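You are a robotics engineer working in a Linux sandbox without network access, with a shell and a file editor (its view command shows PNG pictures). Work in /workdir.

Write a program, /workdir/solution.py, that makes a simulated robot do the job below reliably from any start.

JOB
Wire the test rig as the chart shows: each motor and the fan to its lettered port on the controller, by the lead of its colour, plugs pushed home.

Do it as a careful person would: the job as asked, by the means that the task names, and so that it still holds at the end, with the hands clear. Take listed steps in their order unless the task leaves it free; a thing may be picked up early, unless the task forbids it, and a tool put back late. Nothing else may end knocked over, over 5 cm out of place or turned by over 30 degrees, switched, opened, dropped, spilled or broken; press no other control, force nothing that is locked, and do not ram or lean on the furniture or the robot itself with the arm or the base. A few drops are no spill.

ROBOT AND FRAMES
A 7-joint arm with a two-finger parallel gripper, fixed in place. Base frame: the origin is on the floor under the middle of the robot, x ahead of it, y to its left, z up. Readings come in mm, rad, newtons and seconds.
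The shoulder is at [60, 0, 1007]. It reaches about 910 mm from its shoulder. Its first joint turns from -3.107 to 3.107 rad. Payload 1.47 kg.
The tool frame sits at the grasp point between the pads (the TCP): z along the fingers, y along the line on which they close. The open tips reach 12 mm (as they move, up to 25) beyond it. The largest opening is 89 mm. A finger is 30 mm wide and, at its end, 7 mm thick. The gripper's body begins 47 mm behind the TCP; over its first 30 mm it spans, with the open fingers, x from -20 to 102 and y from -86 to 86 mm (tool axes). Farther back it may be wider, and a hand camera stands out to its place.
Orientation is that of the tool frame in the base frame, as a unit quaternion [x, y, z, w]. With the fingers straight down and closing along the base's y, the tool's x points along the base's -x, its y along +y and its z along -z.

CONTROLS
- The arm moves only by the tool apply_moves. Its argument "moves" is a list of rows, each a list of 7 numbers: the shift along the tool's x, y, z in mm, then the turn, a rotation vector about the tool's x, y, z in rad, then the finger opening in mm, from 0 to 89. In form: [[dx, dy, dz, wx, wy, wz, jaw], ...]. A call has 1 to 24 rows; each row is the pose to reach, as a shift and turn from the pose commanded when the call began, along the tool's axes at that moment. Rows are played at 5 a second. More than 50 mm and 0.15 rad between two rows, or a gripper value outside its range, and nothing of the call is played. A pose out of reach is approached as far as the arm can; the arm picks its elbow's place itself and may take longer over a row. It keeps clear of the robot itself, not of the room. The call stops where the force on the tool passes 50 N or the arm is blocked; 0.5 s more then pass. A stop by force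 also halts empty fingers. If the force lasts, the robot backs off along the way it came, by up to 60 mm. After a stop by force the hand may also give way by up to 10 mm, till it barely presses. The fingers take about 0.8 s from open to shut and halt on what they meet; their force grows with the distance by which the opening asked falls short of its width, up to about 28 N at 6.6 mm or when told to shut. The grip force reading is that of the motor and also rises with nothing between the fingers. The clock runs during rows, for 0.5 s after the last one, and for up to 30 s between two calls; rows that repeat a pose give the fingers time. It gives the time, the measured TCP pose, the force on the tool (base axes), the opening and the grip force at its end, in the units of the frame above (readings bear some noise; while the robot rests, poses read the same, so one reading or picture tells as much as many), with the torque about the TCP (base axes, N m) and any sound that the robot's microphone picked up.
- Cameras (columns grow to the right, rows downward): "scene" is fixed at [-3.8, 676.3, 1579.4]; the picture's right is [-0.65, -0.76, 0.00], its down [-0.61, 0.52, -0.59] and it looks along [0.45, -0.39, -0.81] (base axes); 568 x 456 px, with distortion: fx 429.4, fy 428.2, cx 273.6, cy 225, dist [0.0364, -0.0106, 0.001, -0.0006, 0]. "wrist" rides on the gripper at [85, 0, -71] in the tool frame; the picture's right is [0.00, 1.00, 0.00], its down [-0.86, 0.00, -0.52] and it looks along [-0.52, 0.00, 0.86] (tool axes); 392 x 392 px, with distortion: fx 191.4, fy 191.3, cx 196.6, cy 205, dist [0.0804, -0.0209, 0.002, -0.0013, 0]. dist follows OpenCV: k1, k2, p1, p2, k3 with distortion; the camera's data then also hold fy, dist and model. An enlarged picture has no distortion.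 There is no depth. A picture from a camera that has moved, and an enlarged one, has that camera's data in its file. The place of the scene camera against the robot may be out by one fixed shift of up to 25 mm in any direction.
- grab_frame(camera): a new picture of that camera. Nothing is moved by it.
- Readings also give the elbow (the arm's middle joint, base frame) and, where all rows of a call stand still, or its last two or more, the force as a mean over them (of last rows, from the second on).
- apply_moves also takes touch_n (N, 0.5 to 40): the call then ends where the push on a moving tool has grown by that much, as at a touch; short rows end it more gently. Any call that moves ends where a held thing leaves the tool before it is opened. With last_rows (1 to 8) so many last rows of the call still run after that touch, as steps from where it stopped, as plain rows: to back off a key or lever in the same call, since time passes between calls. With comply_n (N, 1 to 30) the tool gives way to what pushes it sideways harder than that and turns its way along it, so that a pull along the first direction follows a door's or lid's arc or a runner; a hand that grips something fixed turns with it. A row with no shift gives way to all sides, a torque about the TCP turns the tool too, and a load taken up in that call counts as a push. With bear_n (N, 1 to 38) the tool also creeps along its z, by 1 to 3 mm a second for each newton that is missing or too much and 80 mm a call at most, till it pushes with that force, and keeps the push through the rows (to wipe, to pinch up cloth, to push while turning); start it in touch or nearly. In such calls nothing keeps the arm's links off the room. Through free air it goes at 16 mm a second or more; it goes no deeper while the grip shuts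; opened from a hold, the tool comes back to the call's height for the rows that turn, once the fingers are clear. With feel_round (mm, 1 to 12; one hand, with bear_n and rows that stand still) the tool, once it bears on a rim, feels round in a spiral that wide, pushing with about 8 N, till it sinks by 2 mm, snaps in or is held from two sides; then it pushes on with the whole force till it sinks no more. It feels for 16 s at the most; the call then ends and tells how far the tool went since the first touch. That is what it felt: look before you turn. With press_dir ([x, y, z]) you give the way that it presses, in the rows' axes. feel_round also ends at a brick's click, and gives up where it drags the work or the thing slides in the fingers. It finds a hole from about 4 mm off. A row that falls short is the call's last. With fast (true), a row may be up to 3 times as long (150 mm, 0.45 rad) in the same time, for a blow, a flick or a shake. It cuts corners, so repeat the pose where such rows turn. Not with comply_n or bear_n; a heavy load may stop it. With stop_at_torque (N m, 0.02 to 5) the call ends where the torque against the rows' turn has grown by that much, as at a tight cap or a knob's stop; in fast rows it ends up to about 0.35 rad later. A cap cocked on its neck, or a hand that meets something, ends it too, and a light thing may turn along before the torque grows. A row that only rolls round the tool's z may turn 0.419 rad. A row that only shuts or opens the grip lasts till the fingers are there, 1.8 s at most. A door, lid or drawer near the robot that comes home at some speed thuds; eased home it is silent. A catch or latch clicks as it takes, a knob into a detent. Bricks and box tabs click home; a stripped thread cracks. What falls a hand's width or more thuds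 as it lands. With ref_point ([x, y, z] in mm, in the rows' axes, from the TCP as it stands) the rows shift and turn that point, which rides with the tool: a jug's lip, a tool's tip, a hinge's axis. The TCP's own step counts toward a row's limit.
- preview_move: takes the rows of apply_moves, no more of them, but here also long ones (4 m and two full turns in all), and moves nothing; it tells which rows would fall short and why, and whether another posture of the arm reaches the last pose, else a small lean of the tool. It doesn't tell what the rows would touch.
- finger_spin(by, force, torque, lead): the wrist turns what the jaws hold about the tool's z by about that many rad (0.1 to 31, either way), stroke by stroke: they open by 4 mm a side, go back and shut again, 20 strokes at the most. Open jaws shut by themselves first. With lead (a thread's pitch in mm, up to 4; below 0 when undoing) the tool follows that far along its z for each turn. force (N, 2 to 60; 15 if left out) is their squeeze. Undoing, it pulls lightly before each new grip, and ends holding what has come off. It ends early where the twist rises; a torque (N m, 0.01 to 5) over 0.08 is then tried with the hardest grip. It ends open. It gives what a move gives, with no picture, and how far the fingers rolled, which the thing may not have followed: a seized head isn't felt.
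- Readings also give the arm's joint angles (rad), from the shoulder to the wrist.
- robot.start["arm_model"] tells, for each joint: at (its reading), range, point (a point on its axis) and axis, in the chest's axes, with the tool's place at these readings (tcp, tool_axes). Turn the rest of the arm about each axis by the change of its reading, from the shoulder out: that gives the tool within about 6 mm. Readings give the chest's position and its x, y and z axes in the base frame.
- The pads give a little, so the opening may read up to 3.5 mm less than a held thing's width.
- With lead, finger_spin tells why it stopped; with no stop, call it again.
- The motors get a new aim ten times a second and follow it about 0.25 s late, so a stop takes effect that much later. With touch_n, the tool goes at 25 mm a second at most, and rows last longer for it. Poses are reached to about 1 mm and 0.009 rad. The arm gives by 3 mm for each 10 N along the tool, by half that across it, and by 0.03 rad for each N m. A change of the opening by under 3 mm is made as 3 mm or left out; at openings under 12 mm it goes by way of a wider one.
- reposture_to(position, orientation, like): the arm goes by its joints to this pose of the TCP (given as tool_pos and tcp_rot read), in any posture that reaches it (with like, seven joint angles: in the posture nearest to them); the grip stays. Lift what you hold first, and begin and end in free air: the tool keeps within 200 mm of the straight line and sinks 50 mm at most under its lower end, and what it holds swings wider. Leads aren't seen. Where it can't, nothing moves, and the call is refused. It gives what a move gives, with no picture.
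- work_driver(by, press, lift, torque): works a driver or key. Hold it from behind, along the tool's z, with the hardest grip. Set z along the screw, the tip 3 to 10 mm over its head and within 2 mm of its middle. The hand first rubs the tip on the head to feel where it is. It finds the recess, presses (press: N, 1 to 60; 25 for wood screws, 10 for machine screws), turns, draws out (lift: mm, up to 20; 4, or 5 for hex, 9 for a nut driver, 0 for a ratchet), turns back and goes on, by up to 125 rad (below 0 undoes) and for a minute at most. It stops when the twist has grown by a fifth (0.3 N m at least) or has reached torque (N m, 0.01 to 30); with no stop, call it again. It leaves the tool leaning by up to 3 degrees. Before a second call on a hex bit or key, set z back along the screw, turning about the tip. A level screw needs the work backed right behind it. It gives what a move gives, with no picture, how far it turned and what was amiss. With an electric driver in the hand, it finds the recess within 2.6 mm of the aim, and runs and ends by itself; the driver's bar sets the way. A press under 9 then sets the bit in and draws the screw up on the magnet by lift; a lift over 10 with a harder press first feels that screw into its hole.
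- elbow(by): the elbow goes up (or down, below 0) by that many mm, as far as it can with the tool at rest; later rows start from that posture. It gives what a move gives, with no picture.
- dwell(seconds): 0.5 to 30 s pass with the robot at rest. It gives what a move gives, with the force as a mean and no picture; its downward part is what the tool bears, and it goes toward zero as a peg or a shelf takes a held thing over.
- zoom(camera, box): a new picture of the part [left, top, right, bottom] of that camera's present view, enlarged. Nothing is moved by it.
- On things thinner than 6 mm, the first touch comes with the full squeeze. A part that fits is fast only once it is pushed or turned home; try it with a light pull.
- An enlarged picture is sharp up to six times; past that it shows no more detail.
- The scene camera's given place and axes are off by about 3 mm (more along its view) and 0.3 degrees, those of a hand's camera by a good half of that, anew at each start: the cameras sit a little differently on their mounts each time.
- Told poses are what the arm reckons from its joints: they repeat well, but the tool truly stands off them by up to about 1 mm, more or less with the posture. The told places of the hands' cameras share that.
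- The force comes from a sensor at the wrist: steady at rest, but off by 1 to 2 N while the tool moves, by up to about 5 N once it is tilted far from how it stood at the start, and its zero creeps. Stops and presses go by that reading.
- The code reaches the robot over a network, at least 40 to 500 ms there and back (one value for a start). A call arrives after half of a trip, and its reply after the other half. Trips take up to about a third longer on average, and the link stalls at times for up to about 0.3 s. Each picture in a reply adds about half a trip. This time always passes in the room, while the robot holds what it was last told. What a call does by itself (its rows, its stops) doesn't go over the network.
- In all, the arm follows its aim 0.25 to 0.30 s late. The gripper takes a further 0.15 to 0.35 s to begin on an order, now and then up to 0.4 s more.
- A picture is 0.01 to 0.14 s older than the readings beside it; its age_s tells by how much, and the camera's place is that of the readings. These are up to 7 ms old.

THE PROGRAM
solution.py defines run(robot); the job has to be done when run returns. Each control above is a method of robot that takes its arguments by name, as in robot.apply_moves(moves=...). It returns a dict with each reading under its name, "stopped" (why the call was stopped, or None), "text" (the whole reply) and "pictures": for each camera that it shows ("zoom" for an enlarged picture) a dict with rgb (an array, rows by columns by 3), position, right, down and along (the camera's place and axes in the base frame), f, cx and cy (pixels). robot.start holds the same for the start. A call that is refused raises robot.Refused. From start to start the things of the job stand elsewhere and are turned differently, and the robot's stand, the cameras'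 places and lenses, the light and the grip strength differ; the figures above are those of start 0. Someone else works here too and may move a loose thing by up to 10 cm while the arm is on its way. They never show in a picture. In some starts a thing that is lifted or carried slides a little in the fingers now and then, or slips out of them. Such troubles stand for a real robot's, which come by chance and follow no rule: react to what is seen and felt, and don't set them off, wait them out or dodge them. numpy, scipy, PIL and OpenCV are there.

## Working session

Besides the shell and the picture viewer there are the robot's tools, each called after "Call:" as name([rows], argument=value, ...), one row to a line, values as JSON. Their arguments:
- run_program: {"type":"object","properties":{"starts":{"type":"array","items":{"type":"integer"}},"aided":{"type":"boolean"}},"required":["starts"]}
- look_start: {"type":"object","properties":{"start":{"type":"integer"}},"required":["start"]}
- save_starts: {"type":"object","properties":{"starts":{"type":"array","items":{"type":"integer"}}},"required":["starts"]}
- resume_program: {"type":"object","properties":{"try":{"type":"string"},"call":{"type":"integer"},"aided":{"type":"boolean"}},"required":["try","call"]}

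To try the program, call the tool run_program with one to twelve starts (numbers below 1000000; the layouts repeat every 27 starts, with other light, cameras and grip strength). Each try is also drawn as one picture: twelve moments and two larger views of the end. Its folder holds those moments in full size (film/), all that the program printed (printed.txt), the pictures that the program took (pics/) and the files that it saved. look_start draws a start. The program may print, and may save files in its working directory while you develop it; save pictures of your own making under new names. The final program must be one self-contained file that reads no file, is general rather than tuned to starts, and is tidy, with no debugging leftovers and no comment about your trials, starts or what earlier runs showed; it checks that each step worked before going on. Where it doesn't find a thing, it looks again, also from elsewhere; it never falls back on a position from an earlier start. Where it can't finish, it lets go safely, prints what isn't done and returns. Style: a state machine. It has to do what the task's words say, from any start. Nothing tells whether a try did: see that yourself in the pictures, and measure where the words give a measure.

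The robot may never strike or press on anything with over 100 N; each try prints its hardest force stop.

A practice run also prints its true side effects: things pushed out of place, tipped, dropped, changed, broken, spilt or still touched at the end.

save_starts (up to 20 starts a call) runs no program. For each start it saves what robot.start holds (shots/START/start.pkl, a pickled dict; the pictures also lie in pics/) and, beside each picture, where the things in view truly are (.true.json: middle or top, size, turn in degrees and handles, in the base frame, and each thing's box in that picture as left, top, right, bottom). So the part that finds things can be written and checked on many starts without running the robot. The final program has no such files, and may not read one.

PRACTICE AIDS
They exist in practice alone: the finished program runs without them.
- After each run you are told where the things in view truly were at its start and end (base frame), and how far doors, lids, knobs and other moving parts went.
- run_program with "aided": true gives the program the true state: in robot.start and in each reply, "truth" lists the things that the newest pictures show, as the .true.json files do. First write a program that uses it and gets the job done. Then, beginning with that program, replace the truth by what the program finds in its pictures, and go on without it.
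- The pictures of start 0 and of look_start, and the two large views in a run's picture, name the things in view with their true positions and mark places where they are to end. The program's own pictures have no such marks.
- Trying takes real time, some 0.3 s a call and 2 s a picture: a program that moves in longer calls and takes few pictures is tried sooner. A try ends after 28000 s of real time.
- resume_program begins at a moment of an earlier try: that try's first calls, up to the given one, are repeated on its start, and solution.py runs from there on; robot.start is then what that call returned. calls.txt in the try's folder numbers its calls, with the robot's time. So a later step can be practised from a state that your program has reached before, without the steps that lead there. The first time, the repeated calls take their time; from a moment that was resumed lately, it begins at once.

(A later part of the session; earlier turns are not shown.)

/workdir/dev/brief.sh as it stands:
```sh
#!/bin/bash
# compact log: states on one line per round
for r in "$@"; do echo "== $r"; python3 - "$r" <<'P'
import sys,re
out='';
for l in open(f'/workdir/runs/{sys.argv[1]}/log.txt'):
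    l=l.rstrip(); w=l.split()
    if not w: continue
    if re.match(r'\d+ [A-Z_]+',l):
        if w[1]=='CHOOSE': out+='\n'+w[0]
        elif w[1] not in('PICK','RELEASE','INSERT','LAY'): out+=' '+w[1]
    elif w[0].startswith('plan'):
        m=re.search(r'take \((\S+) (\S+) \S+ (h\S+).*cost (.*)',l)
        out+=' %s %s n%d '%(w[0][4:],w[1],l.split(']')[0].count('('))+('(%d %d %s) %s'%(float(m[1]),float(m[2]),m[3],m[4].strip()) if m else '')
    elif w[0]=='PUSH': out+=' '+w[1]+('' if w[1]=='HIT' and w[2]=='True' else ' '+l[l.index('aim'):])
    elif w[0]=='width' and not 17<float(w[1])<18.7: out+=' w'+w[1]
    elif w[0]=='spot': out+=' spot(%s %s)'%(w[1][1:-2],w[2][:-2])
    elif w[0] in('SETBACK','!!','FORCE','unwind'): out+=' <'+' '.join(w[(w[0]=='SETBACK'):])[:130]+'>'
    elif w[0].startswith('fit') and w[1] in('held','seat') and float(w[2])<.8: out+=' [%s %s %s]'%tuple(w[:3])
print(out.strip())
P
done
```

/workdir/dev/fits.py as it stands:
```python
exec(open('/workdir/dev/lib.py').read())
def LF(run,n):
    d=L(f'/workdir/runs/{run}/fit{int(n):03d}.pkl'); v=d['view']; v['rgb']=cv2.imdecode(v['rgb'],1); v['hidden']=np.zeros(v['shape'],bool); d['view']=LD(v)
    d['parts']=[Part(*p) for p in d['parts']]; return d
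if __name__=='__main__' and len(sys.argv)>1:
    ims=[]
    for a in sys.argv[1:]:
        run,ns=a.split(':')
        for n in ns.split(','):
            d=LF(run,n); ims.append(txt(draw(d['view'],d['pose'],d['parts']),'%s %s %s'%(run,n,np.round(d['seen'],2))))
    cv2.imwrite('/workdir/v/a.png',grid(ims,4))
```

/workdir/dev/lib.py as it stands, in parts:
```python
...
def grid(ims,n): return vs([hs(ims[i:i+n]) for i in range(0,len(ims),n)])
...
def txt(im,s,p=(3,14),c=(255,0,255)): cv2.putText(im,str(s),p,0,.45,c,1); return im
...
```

```bash
cd /workdir; for s in 7 2; do grep "TRIAL\|SETBACK\|left the" runs/016_start$s/log.txt | cut -c1-260 | head -28; echo; done
```

```text
TRIAL plain (0, 0) e1 [ 1.2  0.  -0.2] e2 [-0.4 -0.3 -0.3] SNAP end [ 0.8  0.7 -0.8] t 3.6 [(1, -10, 4, 4.2), (0, -15, 8, 3.1), (0, -12, 6, -1.0)]
TRIAL plain (1, 0) e1 [0.7 0.1 1.1] e2 [ 0.8  0.1 -0.3] SNAP end [ 1.1  0.5 -0.6] t 3.6 [(0, -10, 6, 3.9), (0, -14, 8, 3.3), (1, -11, 6, -0.8)]
TRIAL plain (-1, 0) e1 [0.3 1.2 0. ] e2 [ 0.5 -0.9  0. ] SNAP end [ 0.5  0.6 -0.4] t 3.6 [(3, -12, 7, 3.9), (2, -15, 8, 3.3), (3, -12, 6, -0.8)]
TRIAL plain (0, 1) e1 [0.7 0.8 0.6] e2 [-0.7 -0.1  0.3] SNAP end [ 0.5  0.7 -0.1] t 3.5 [(0, -9, 4, 4.6), (0, -13, 8, 3.6), (0, -10, 5, -0.7)]
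TRIAL plain (0, -1) e1 [1.5 0.6 0.4] e2 [-0.6 -0.2 -0.5] no end [ 0.7 -2.1 -2.9] t 4.5 [(-2, -18, 10, 7.4), (-2, -21, 9, 7.0), (1, -16, 6, 2.5), (0, -20, 7, 1.8)]
TRIAL plain (1.7, 0) e1 [ 0.5  0.1 -0. ] e2 [ 0.6  0.4 -0.1] SNAP end [ 0.8  0.8 -0.4] t 3.5 [(-1, -9, 6, 4.3), (-1, -13, 7, 3.3), (-1, -11, 6, -1.1)]
TRIAL plain (-1.7, 0) e1 [ 0.1  0.5 -0.1] e2 [ 0.5 -0.5 -0.3] no end [-1.6 -8.1 -3.3] t 3.6 [(0, -17, 5, 8.1), (-1, -22, 7, 7.9), (0, -24, 7, 7.6)]
TRIAL plain (0, 1.7) e1 [1.1 0.3 0.6] e2 [-0.3  0.1 -0.6] SNAP end [ 0.8  0.7 -0. ] t 3.4 [(0, -8, 0, 4.3), (-1, -13, 4, 3.2), (1, -9, 2, -0.9)]
TRIAL plain (0, -1.7) e1 [ 0.2  0.1 -0.3] e2 [ 0.7 -0.3  0.5] no end [ 0.6 -8.6 -6.1] t 3.6 [(1, -16, 4, 8.3), (0, -23, 7, 8.1), (0, -26, 7, 7.9)]
TRIAL plain (2, 2) e1 [ 0.   0.4 -0.1] e2 [ 0.3 -0.   0.2] SNAP end [ 1.1  0.7 -0. ] t 4.5 [(-2, -9, 0, 4.3), (-1, -12, 3, 3.5), (-1, -15, 5, 2.8), (-1, -14, 3, -1.1)]
TRIAL plain (-2, -2) e1 [ 0.4  1.1 -0.2] e2 [-0.5  0.2 -0.3] no end [-1.2 -7.9 -6.5] t 4.3 [(-1, -16, 5, 8.0), (-1, -22, 7, 7.8), (-1, -23, 7, 7.4), (0, -27, 6, 7.1)]
TRIAL feel (0, 0) e1 [0.3 0.4 0.5] e2 [ 0.1 -0.   0.4] SNAP end [ 0.8  0.7 -1.3] t 4.3 ['mean force: [-10.74, -0.29, 2.84]', 'the tool went since the first touch: [9.2, -0.5, 1.3]', 'heard: snap', 'stopped in row 10: it sank and bears again, or is held from tw
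TRIAL feel (1.7, 0) e1 [ 0.7  0.6 -0.4] e2 [ 0.1 -0.6  0.3] SNAP end [ 1.1  0.5 -1.2] t 4.0 ['mean force: [-10.06, 0.62, 2.28]', 'the tool went since the first touch: [9.2, 0.4, 0.9]', 'heard: snap', 'stopped in row 10: it sank and bears again, or is held from
TRIAL feel (-1.7, 0) e1 [ 0.9  0.2 -0.1] e2 [-0.7 -0.2 -0.2] SNAP end [ 0.8  0.4 -0.5] t 5.1 ['mean force: [-9.72, -0.06, 2.1]', 'the tool went since the first touch: [9.8, -2.4, 1.9]', 'heard: snap', 'stopped in row 10: it sank and bears again, or is held fro
TRIAL feel (0, 1.7) e1 [0.9 0.6 0.3] e2 [ 0.1 -0.2  0.7] SNAP end [0.9 0.4 0.1] t 4.4 ['mean force: [-9.64, -0.4, 2.1]', 'the tool went since the first touch: [8.1, -0.3, 0.9]', 'heard: snap', 'stopped in row 10: it sank and bears again, or is held from two si
TRIAL feel (0, -1.7) e1 [ 0.6  0.6 -0.2] e2 [ 0.3  0.3 -0.3] no end [ 1.1 -2.4 -1.4] t 9.6 ['mean force: [-11.91, -1.6, 2.3]', 'the tool went since the first touch: [8.0, -0.6, 2.4]', 'stopped in row 10: it sank and bears again, or is held from two sides; the 
TRIAL feel (2, 2) e1 [ 0.1  0.1 -0.2] e2 [ 0.4 -0.4 -0.5] SNAP end [ 0.9 -0.6 -0.1] t 4.3 ['mean force: [-9.8, 0.6, 1.43]', 'the tool went since the first touch: [7.2, 0.3, 0.8]', 'heard: snap', 'stopped in row 10: it sank and bears again, or is held from two 
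TRIAL feel (-2, -2) e1 [0.7 0.5 0.7] e2 [ 0.2 -0.3  0. ] SNAP end [ 0.9 -0.5 -0.2] t 6.3 ['mean force: [-9.24, 0.15, 1.9]', 'the tool went since the first touch: [8.6, -3.5, 3.9]', 'heard: snap', 'stopped in row 10: it sank and bears again, or is held from two
TRIAL comply (0, 0) e1 [0.9 0.4 0.7] e2 [ 0.2 -0.4 -0.3] SNAP end [ 0.8 -0.2 -0.1] t 3.4 [(1, -9, 4, 4.7), (0, -14, 7, 3.4), (0, -13, 6, -0.0)]
TRIAL comply (1.7, 0) e1 [ 0.7  0.6 -0.1] e2 [-0.6 -0.4 -0.1] SNAP end [ 1.2 -0.3 -0.4] t 3.4 [(-1, -11, 6, 4.4), (-1, -15, 7, 3.3), (-2, -13, 6, 0.1)]
TRIAL comply (-1.7, 0) e1 [ 1.3  0.3 -0.5] e2 [-0.7  0.4  0.5] no end [-2.1 -8.  -1.9] t 3.6 [(-1, -17, 5, 8.3), (-1, -22, 7, 8.1), (-1, -26, 7, 7.3)]
TRIAL comply (0, 1.7) e1 [ 1.4  0.1 -0.1] e2 [-1.   0.6  0. ] no end [-1.2 -7.8 -0.7] t 3.4 [(-1, -17, 5, 8.2), (-1, -22, 6, 8.0), (-1, -25, 7, 7.2)]
TRIAL comply (0, -1.7) e1 [0.1 0.3 0.1] e2 [ 0.2  0.1 -0. ] no end [ 0.1 -7.  -2.7] t 3.4 [(-1, -16, 8, 7.7), (-1, -21, 10, 7.5), (-2, -24, 11, 6.4)]
TRIAL comply (2, 2) e1 [ 0.2 -0.1 -0.2] e2 [ 0.1 -0.3 -0.1] no end [ 1.2 -4.   0.1] t 4.3 [(-1, -10, 3, 4.2), (-2, -14, 5, 3.7), (-2, -19, 7, 3.7), (-4, -26, 10, 3.6)]
TRIAL comply (-2, -2) e1 [ 1.2  0.2 -0. ] e2 [-0.5  0.3 -0.2] no end [-2.7 -7.4 -4.6] t 3.4 [(0, -15, 4, 7.3), (-1, -22, 7, 7.2), (-1, -26, 8, 6.8)]

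TRIAL plain (0, 0) e1 [-0.5 -0.2 -0.4] e2 [-0.3 -0.4 -0.1] SNAP end [ 0.1 -0.1  0.2] t 3.3 [(0, -11, 6, 4.7), (0, -15, 8, 3.7), (0, -12, 6, -0.1)]
TRIAL plain (1, 0) e1 [-0.1 -0.5 -0.5] e2 [-1.   0.4  0.2] no end [ 0.3 -5.8 -3.1] t 4.0 [(-3, -15, 7, 6.9), (-3, -20, 9, 6.6), (-3, -23, 10, 5.9), (-2, -24, 9, 5.3)]
TRIAL plain (-1, 0) e1 [-0.1 -0.1  0. ] e2 [ 0.1 -0.2  0.1] SNAP end [-0.2  0.4  0.4] t 3.3 [(1, -12, 8, 4.4), (1, -15, 9, 3.6), (0, -11, 6, -0.5)]
   SETBACK Setback('the plug does not show between the fingers') 
TRIAL plain (0, 0) e1 [-0.7  0.  -0.9] e2 [-0.1 -0.1 -0.1] SNAP end [ 0.2  0.4 -0.2] t 3.3 [(-1, -9, 5, 4.5), (-1, -13, 6, 4.1), (0, -9, 3, -0.6)]
TRIAL plain (1, 0) e1 [-0.2 -0.4  0. ] e2 [-0.4 -0.4 -0.2] no end [ 0.2 -6.  -2.9] t 4.1 [(-3, -16, 9, 6.7), (-4, -20, 11, 6.3), (-5, -24, 12, 6.1), (-5, -26, 10, 5.3)]
TRIAL plain (-1, 0) e1 [-0.2  0.1 -0.3] e2 [-0.1 -0.2 -0.1] SNAP end [-0.1  0.6 -0.4] t 3.4 [(-1, -8, 2, 4.8), (0, -12, 5, 3.5), (0, -9, 5, -0.8)]
TRIAL plain (0, 1) e1 [-0.2 -0.5 -0.5] e2 [ 0.1 -0.3  0.8] SNAP end [-0.1  0.6  0. ] t 3.3 [(-1, -10, 4, 4.2), (-2, -14, 7, 3.4), (-1, -10, 4, -0.9)]
TRIAL plain (0, -1) e1 [-0.1 -0.  -0.1] e2 [-0.2 -0.3 -0.3] no end [ 0.1 -6.6 -1.8] t 3.3 [(-3, -15, 7, 6.7), (-3, -20, 11, 6.5), (-4, -25, 12, 6.0)]
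TRIAL plain (1.7, 0) e1 [-0.9 -0.3 -0.6] e2 [0.6 0.5 0.4] no end [ 2.7 -8.4 -2.8] t 3.2 [(0, -15, 5, 7.9), (-1, -20, 6, 7.8), (-2, -25, 8, 7.6)]
   SETBACK Setback('the plug does not show between the fingers') 
TRIAL plain (0, 0) e1 [-0.4 -0.8  0.1] e2 [-0.2  0.2 -0. ] SNAP end [0.4 0.4 0.1] t 3.1 [(-2, -12, 7, 4.3), (-2, -15, 9, 3.4), (-2, -11, 6, -0.6)]
TRIAL plain (1, 0) e1 [-0.2  0.1  0.7] e2 [ 0.5  0.3 -0.6] SNAP end [ 0.4  0.4 -0.1] t 3.1 [(-2, -10, 5, 4.3), (-2, -14, 7, 3.5), (-1, -10, 5, -0.6)]
TRIAL plain (-1, 0) e1 [-0.8 -0.4  0.8] e2 [ 0.8 -0.8 -0.2] SNAP end [ 0.   0.5 -0.1] t 3.3 [(0, -11, 5, 4.2), (-1, -15, 6, 3.2), (0, -12, 6, -0.7)]
TRIAL plain (0, 1) e1 [-0.3 -0.3 -0.2] e2 [-0.2  0.3 -0.3] SNAP end [ 0.3  0.4 -0.1] t 4.0 [(0, -8, 3, 4.9), (-2, -13, 5, 3.7), (-2, -16, 6, 3.2), (-1, -12, 5, -0.7)]
TRIAL plain (0, -1) e1 [ 0.6 -1.1 -0.2] e2 [-0.6 -0.   0.1] no end [ 0.3 -5.2 -4.5] t 4.1 [(-3, -16, 10, 6.4), (-2, -20, 11, 6.2), (-3, -21, 10, 5.6), (-2, -23, 9, 4.7)]
TRIAL plain (1.7, 0) e1 [ 0.4 -0.5  0. ] e2 [-0.9  0.9  0.4] no end [ 0.8 -5.2 -4. ] t 3.9 [(-4, -17, 10, 6.9), (-4, -19, 10, 6.4), (-4, -22, 10, 5.9), (-4, -24, 9, 4.6)]
TRIAL plain (-1.7, 0) e1 [0.6 0.5 0.6] e2 [-0.6 -0.7 -0. ] no end [-1.  -8.6 -3.4] t 3.3 [(-2, -15, 4, 8.3), (-2, -20, 6, 8.2), (-3, -26, 8, 8.1)]
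   SETBACK Setback('the plug does not show between the fingers') 
TRIAL plain (0, 0) e1 [-0.1 -0.3  0.2] e2 [-0.  -0.3  0.5] SNAP end [0.2 0.2 0.3] t 2.4 [(0, -12, 8, 4.2), (0, -9, 7, -0.2)]
TRIAL plain (1, 0) e1 [ 0.  -0.2 -0.7] e2 [-0.4 -0.5  0.3] SNAP end [ 0.1  0.4 -0.2] t 3.3 [(-2, -15, 8, 6.8), (-2, -15, 8, 3.1), (-2, -11, 6, -0.7)]
TRIAL plain (-1, 0) e1 [-0.5  0.3  0.5] e2 [0.7 0.1 0.4] no end [-0.2 -4.9 -4.8] t 4.1 [(2, -16, 10, 6.8), (2, -20, 11, 6.5), (2, -23, 9, 5.6), (1, -23, 7, 4.4)]
TRIAL plain (0, 1) e1 [ 0.2 -0.6  0. ] e2 [ 0.3  0.1 -0.2] no end [-0.3 -9.2  1.4] t 2.3 [(0, -23, 10, 9.3), (-1, -28, 13, 9.3)]
   SETBACK Setback('the plug does not show between the fingers') 
TRIAL plain (0, 0) e1 [-0.2  0.1 -0.1] e2 [-0.2 -0.2 -0.1] SNAP end [0.  0.3 0.2] t 3.4 [(-1, -12, 7, 4.3), (-2, -16, 9, 3.4), (-2, -11, 7, -0.5)]
TRIAL plain (1, 0) e1 [-0.4 -0.  -0.4] e2 [-0.4 -0.3 -0.3] no end [ 0.5 -6.1 -2.1] t 4.2 [(-4, -15, 8, 6.9), (-4, -20, 10, 6.6), (-4, -24, 11, 6.0), (-4, -25, 10, 5.5)]
TRIAL plain (-1, 0) e1 [ 0.6 -0.3 -0.2] e2 [-0.7 -0.1 -0.1] SNAP end [-0.1  0.4  0.1] t 3.1 [(0, -11, 5, 4.4), (0, -14, 7, 3.4), (0, -10, 5, -0.6)]
TRIAL plain (0, 1) e1 [-0.1 -1.3 -0.5] e2 [-0.3  0.8 -0.1] SNAP end [-0.   0.4  0.1] t 3.1 [(-1, -9, 3, 4.8), (-1, -13, 5, 3.9), (-1, -9, 3, -0.5)]
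```

```bash
cd /workdir; dev/brief.sh 016_start2 | cut -c1-420; grep -B2 -m3 "SETBACK" runs/016_start2/log.txt | cut -c1-160; n=$(grep -B1 "does not show" runs/016_start2/log.txt | grep -o "fit[0-9]*" | sed 's/fit0*//' | head -4 | paste -sd,); python3 dev/fits.py 016_start2:$n; grep "TRIAL feel" runs/016_start7/log.txt | sed -n 5p
```

```text
== 016_start2
FIND_RIG CALIBRATE READ_RIG SURVEY
40 01 blue n2 (398 -74 h-6) 0.2 firm to 190 RELAY HOIST spot(320 -150) <FORCE 89.7 [-10.7 -10.6 7.4]> <FORCE 90.5 [-8.6 -8.2 5.4]> <!! 92.1 None ['heard: pop']> <FORCE 97.4 [-12.7 -9.5 7. ]> <FORCE 98.3 [-16.1 -12.6 9.3]> <FORCE 99.1 [-18.5 -14.7 9.7]> <FORCE 100.0 [-18.5 -16.6 8.5]> <FORCE 106.8 [-7.5 -9.4 7.8]> <FORCE 107.7 [ -9.7 -11.3 8.9]> <FORCE 108.5 [-7.6 -8.4 6.6]> <!! 110.1 None ['heard: pop']> [fit008 held
122 02 blue n2 (390 -106 h30) 0.8 firm to 190 [fit012 held 0.71] <FORCE 162.2 [-9.7 -8.5 6.1]> <!! 164.8 None ['heard: pop']> <FORCE 170.2 [-14.1 -10. 8.5]> <FORCE 171.1 [-17.2 -12.2 10.4]> <FORCE 171.9 [-20.3 -14.3 11.3]> <FORCE 172.7 [-22.2 -15.7 10.2]> <FORCE 180.7 [-8.6 -9.2 5.5]> <!! 184.1 None ['heard: pop']> <FORCE 190.3 [-11.4 -8.9 7. ]> <!! 192.8 None ['heard: pop']> <FORCE 198.2 [-12.1 -9.6 7.3]> <FORCE 199
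223 03 blue n2 (318 -150 h6) 1.1 firm to 189 <FORCE 259.8 [-8.9 -7.3 6.6]> <FORCE 260.6 [-12.1 -9.6 8.5]> <FORCE 261.4 [-8.5 -6.7 5.9]> <!! 263.1 None ['heard: pop']> <FORCE 269.1 [-11.2 -8.9 6.5]> <!! 271.6 None ['heard: pop']> <FORCE 276.9 [-8.1 -8.2 5.1]> <FORCE 277.8 [-10.7 -10.1 6.2]> <FORCE 278.6 [-8.2 -8.7 5.3]> <!! 281.7 None ['heard: pop']> <FORCE 286.2 [-10.1 -8.3 4.4]> <FORCE 287.2 [-12.6 -10.4 6. ]> <FORC
330 04 blue n2 (24 -84 h72) 0.3 firm to 79 <FORCE 365.3 [-8.5 -9.3 7.5]> <!! 367.8 None ['heard: pop']> <FORCE 373.1 [-11.9 -10.6 8.4]> <FORCE 374.0 [-12.2 -9.9 7.7]> <FORCE 374.8 [-9.1 -7.3 5.6]> <!! 376.4 None ['heard: pop']> <FORCE 381.6 [ -9.8 -12.7 9.8]> <FORCE 382.5 [-12.6 -16.2 10.4]> <FORCE 383.3 [-14.4 -17.5 9.2]> <FORCE 384.2 [-15. -17.6 7. ]> [fit042 held 0.79] <FORCE 391.4 [-15.9 -17.7 10.8]> <FORCE 392.2
406 05 blue n2 (338 -168 h12) 2.5 firm to 189 <FORCE 442.9 [-8.9 -7.7 7. ]> <FORCE 443.7 [-12.2 -9.9 8.9]> <FORCE 444.6 [-8.6 -7. 6.5]> <!! 446.2 None ['heard: pop']> <FORCE 451.6 [-13. -8.9 7.4]> <FORCE 452.4 [-17. -11.8 9.4]> <FORCE 453.3 [-19.5 -14.3 10.6]> <FORCE 454.1 [-20.5 -15.2 9.7]> <FORCE 461.4 [ -9.8 -10.5 7. ]> <!! 463.8 None ['heard: pop']> <FORCE 469.8 [-9.6 -9. 4.6]> <!! 472.3 None ['heard: pop']> [fit
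514 <!! 517.5 None ['heard: thud, thud']> 06 blue n0  RAKE <Setback('the lead cannot be reached')> RECOVER LET_GO
536 07 blue n0  RAKE <Setback('the lead cannot be reached')> RECOVER LET_GO
562 08 blue n0  RAKE <Setback('the lead cannot be reached')>
   !! 110.1 None ['heard: pop']
   fit008 held 0.52 (79.5 -45.7 39.6 h90 u14 r-1) moved [-1.5 -0.1  1. ] intool [ 5.9 -0.2 18.1] pitch -20.1 roll 0.9
   SETBACK Setback('the plug does not show between the fingers') 
--
TRIAL plain (1.7, 0) e1 [-0.9 -0.3 -0.6] e2 [0.6 0.5 0.4] no end [ 2.7 -8.4 -2.8] t 3.2 [(0, -15, 5, 7.9), (-1, -20, 6, 7.8), (-2, -25, 8, 7.6)]
   fit020 held 0.61 (189.1 -36.3 42.4 h90 u11 r-0) moved [-0.7 -0.   1.2] intool [ 6.4 -0.2 21.4] pitch -28.9 roll -0.6
   SETBACK Setback('the plug does not show between the fingers') 
--
TRIAL plain (-1.7, 0) e1 [0.6 0.5 0.6] e2 [-0.6 -0.7 -0. ] no end [-1.  -8.6 -3.4] t 3.3 [(-2, -15, 4, 8.3), (-2, -20, 6, 8.2), (-3, -26, 8, 8.1)]
   fit033 held 0.00 (186.0 -36.0 40.5 h87 u22 r4) moved [ 0.3  3.2 -0.4] intool [ 4.4 -3.3 17. ] pitch -45.7 roll -3.8
   SETBACK Setback('the plug does not show between the fingers') 
TRIAL feel (0, -1.7) e1 [ 0.6  0.6 -0.2] e2 [ 0.3  0.3 -0.3] no end [ 1.1 -2.4 -1.4] t 9.6 ['mean force: [-11.91, -1.6, 2.3]', 'the tool went since the first touch: [8.0, -0.6, 2.4]', 'stopped in row 10: it sank and bears again, or is held from two sides; the commanded pose is now the measured one']
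```

View /workdir/v/a.png

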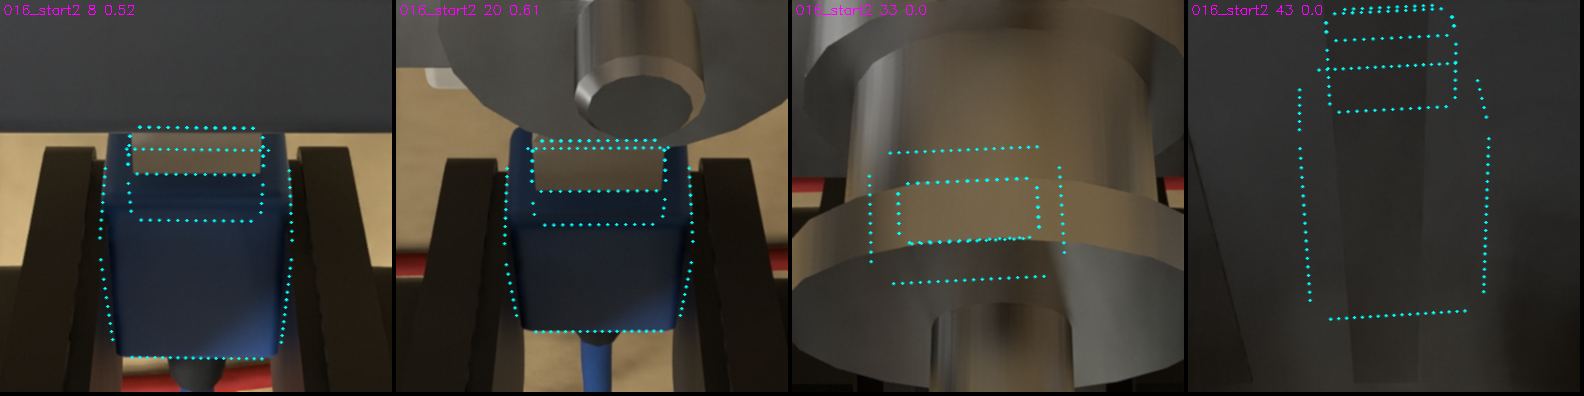

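```bash
cd /workdir; cat > dev/plans.py <<'E'
exec(open('/workdir/dev/lib.py').read())
ims=[]
for a in sys.argv[1:]:
    run,ns=a.split(':'); full=run.endswith('+'); run=run.rstrip('+')
    for n in ns.split(','):
        im=cv2.imread(f'/workdir/runs/{run}/plan{int(n):02d}.jpg'); im=im[(60 if full else 290):,40:]
        ims.append(txt(cv2.resize(im,None,fx=.62,fy=.62,interpolation=cv2.INTER_AREA),f'{run} {n}'))
cv2.imwrite('/workdir/v/a.png',grid(ims,2))
E
python3 dev/plans.py 016_start2:1,2,3,4,5,6; awk '/^4[89][0-9] |^5[01][0-9] /,/^52/' runs/016_start2/log.txt | grep -v "FORCE\|TRIAL" | cut -c1-150 | head; grep -n "^[0-9.]* \(recover\|put_down\|let_go\|choose\)" runs/016_start2/joints.txt | awk '$1~/:5[01][0-9]\./' | cut -c1-140
```

```text
502 RECOVER blue
505 PUT_DOWN blue
514 CHOOSE blue
   !! 517.5 None ['heard: thud, thud']
   plan06 blue []
534 RAKE blue
   SETBACK Setback('the lead cannot be reached') 
534 RECOVER blue
534 LET_GO blue
536 CHOOSE blue
305:504.6 recover 0.15 0.445 0.305 1.96 -0.278 1.103 -0.169 | 482.0 165.0 798.0 | 461.61 -0.37 | 226.9 40.9 1250.1 | 0.91 0.376 -0.159 0.068
306:509.8 put_down -0.056 0.305 0.096 2.203 0.298 0.911 0.614 | 472.0 65.0 788.0 | 402.41 0.84 | 197.9 -3.0 1271.0 | 0.908 -0.378 -0.168 -0.
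307:511.2 put_down -0.054 0.349 0.098 2.208 0.304 0.866 0.6 | 471.0 65.0 769.0 | 401.37 0.83 | 209.0 -3.2 1265.0 | 0.908 -0.377 -0.169 -0.06
308:512.4 put_down -0.054 0.347 0.098 2.208 0.304 0.866 0.6 | 471.0 65.0 769.0 | 400.91 0.83 | 209.0 -3.2 1265.0 | 0.908 -0.377 -0.168 -0.06
309:513.5 put_down -0.063 0.302 0.086 2.173 0.286 0.949 0.609 | 479.0 58.0 797.0 | 410.19 0.82 | 196.9 -3.9 1271.0 | 0.908 -0.377 -0.168 -0.
310:517.5 choose -0.112 -0.019 0.066 1.833 0.086 1.22 -0.656 | 561.0 -5.0 1058.0 | 490.69 -0.59 | 107.0 -2.3 1301.0 | 0.955 0.287 0.065 -0.0
```

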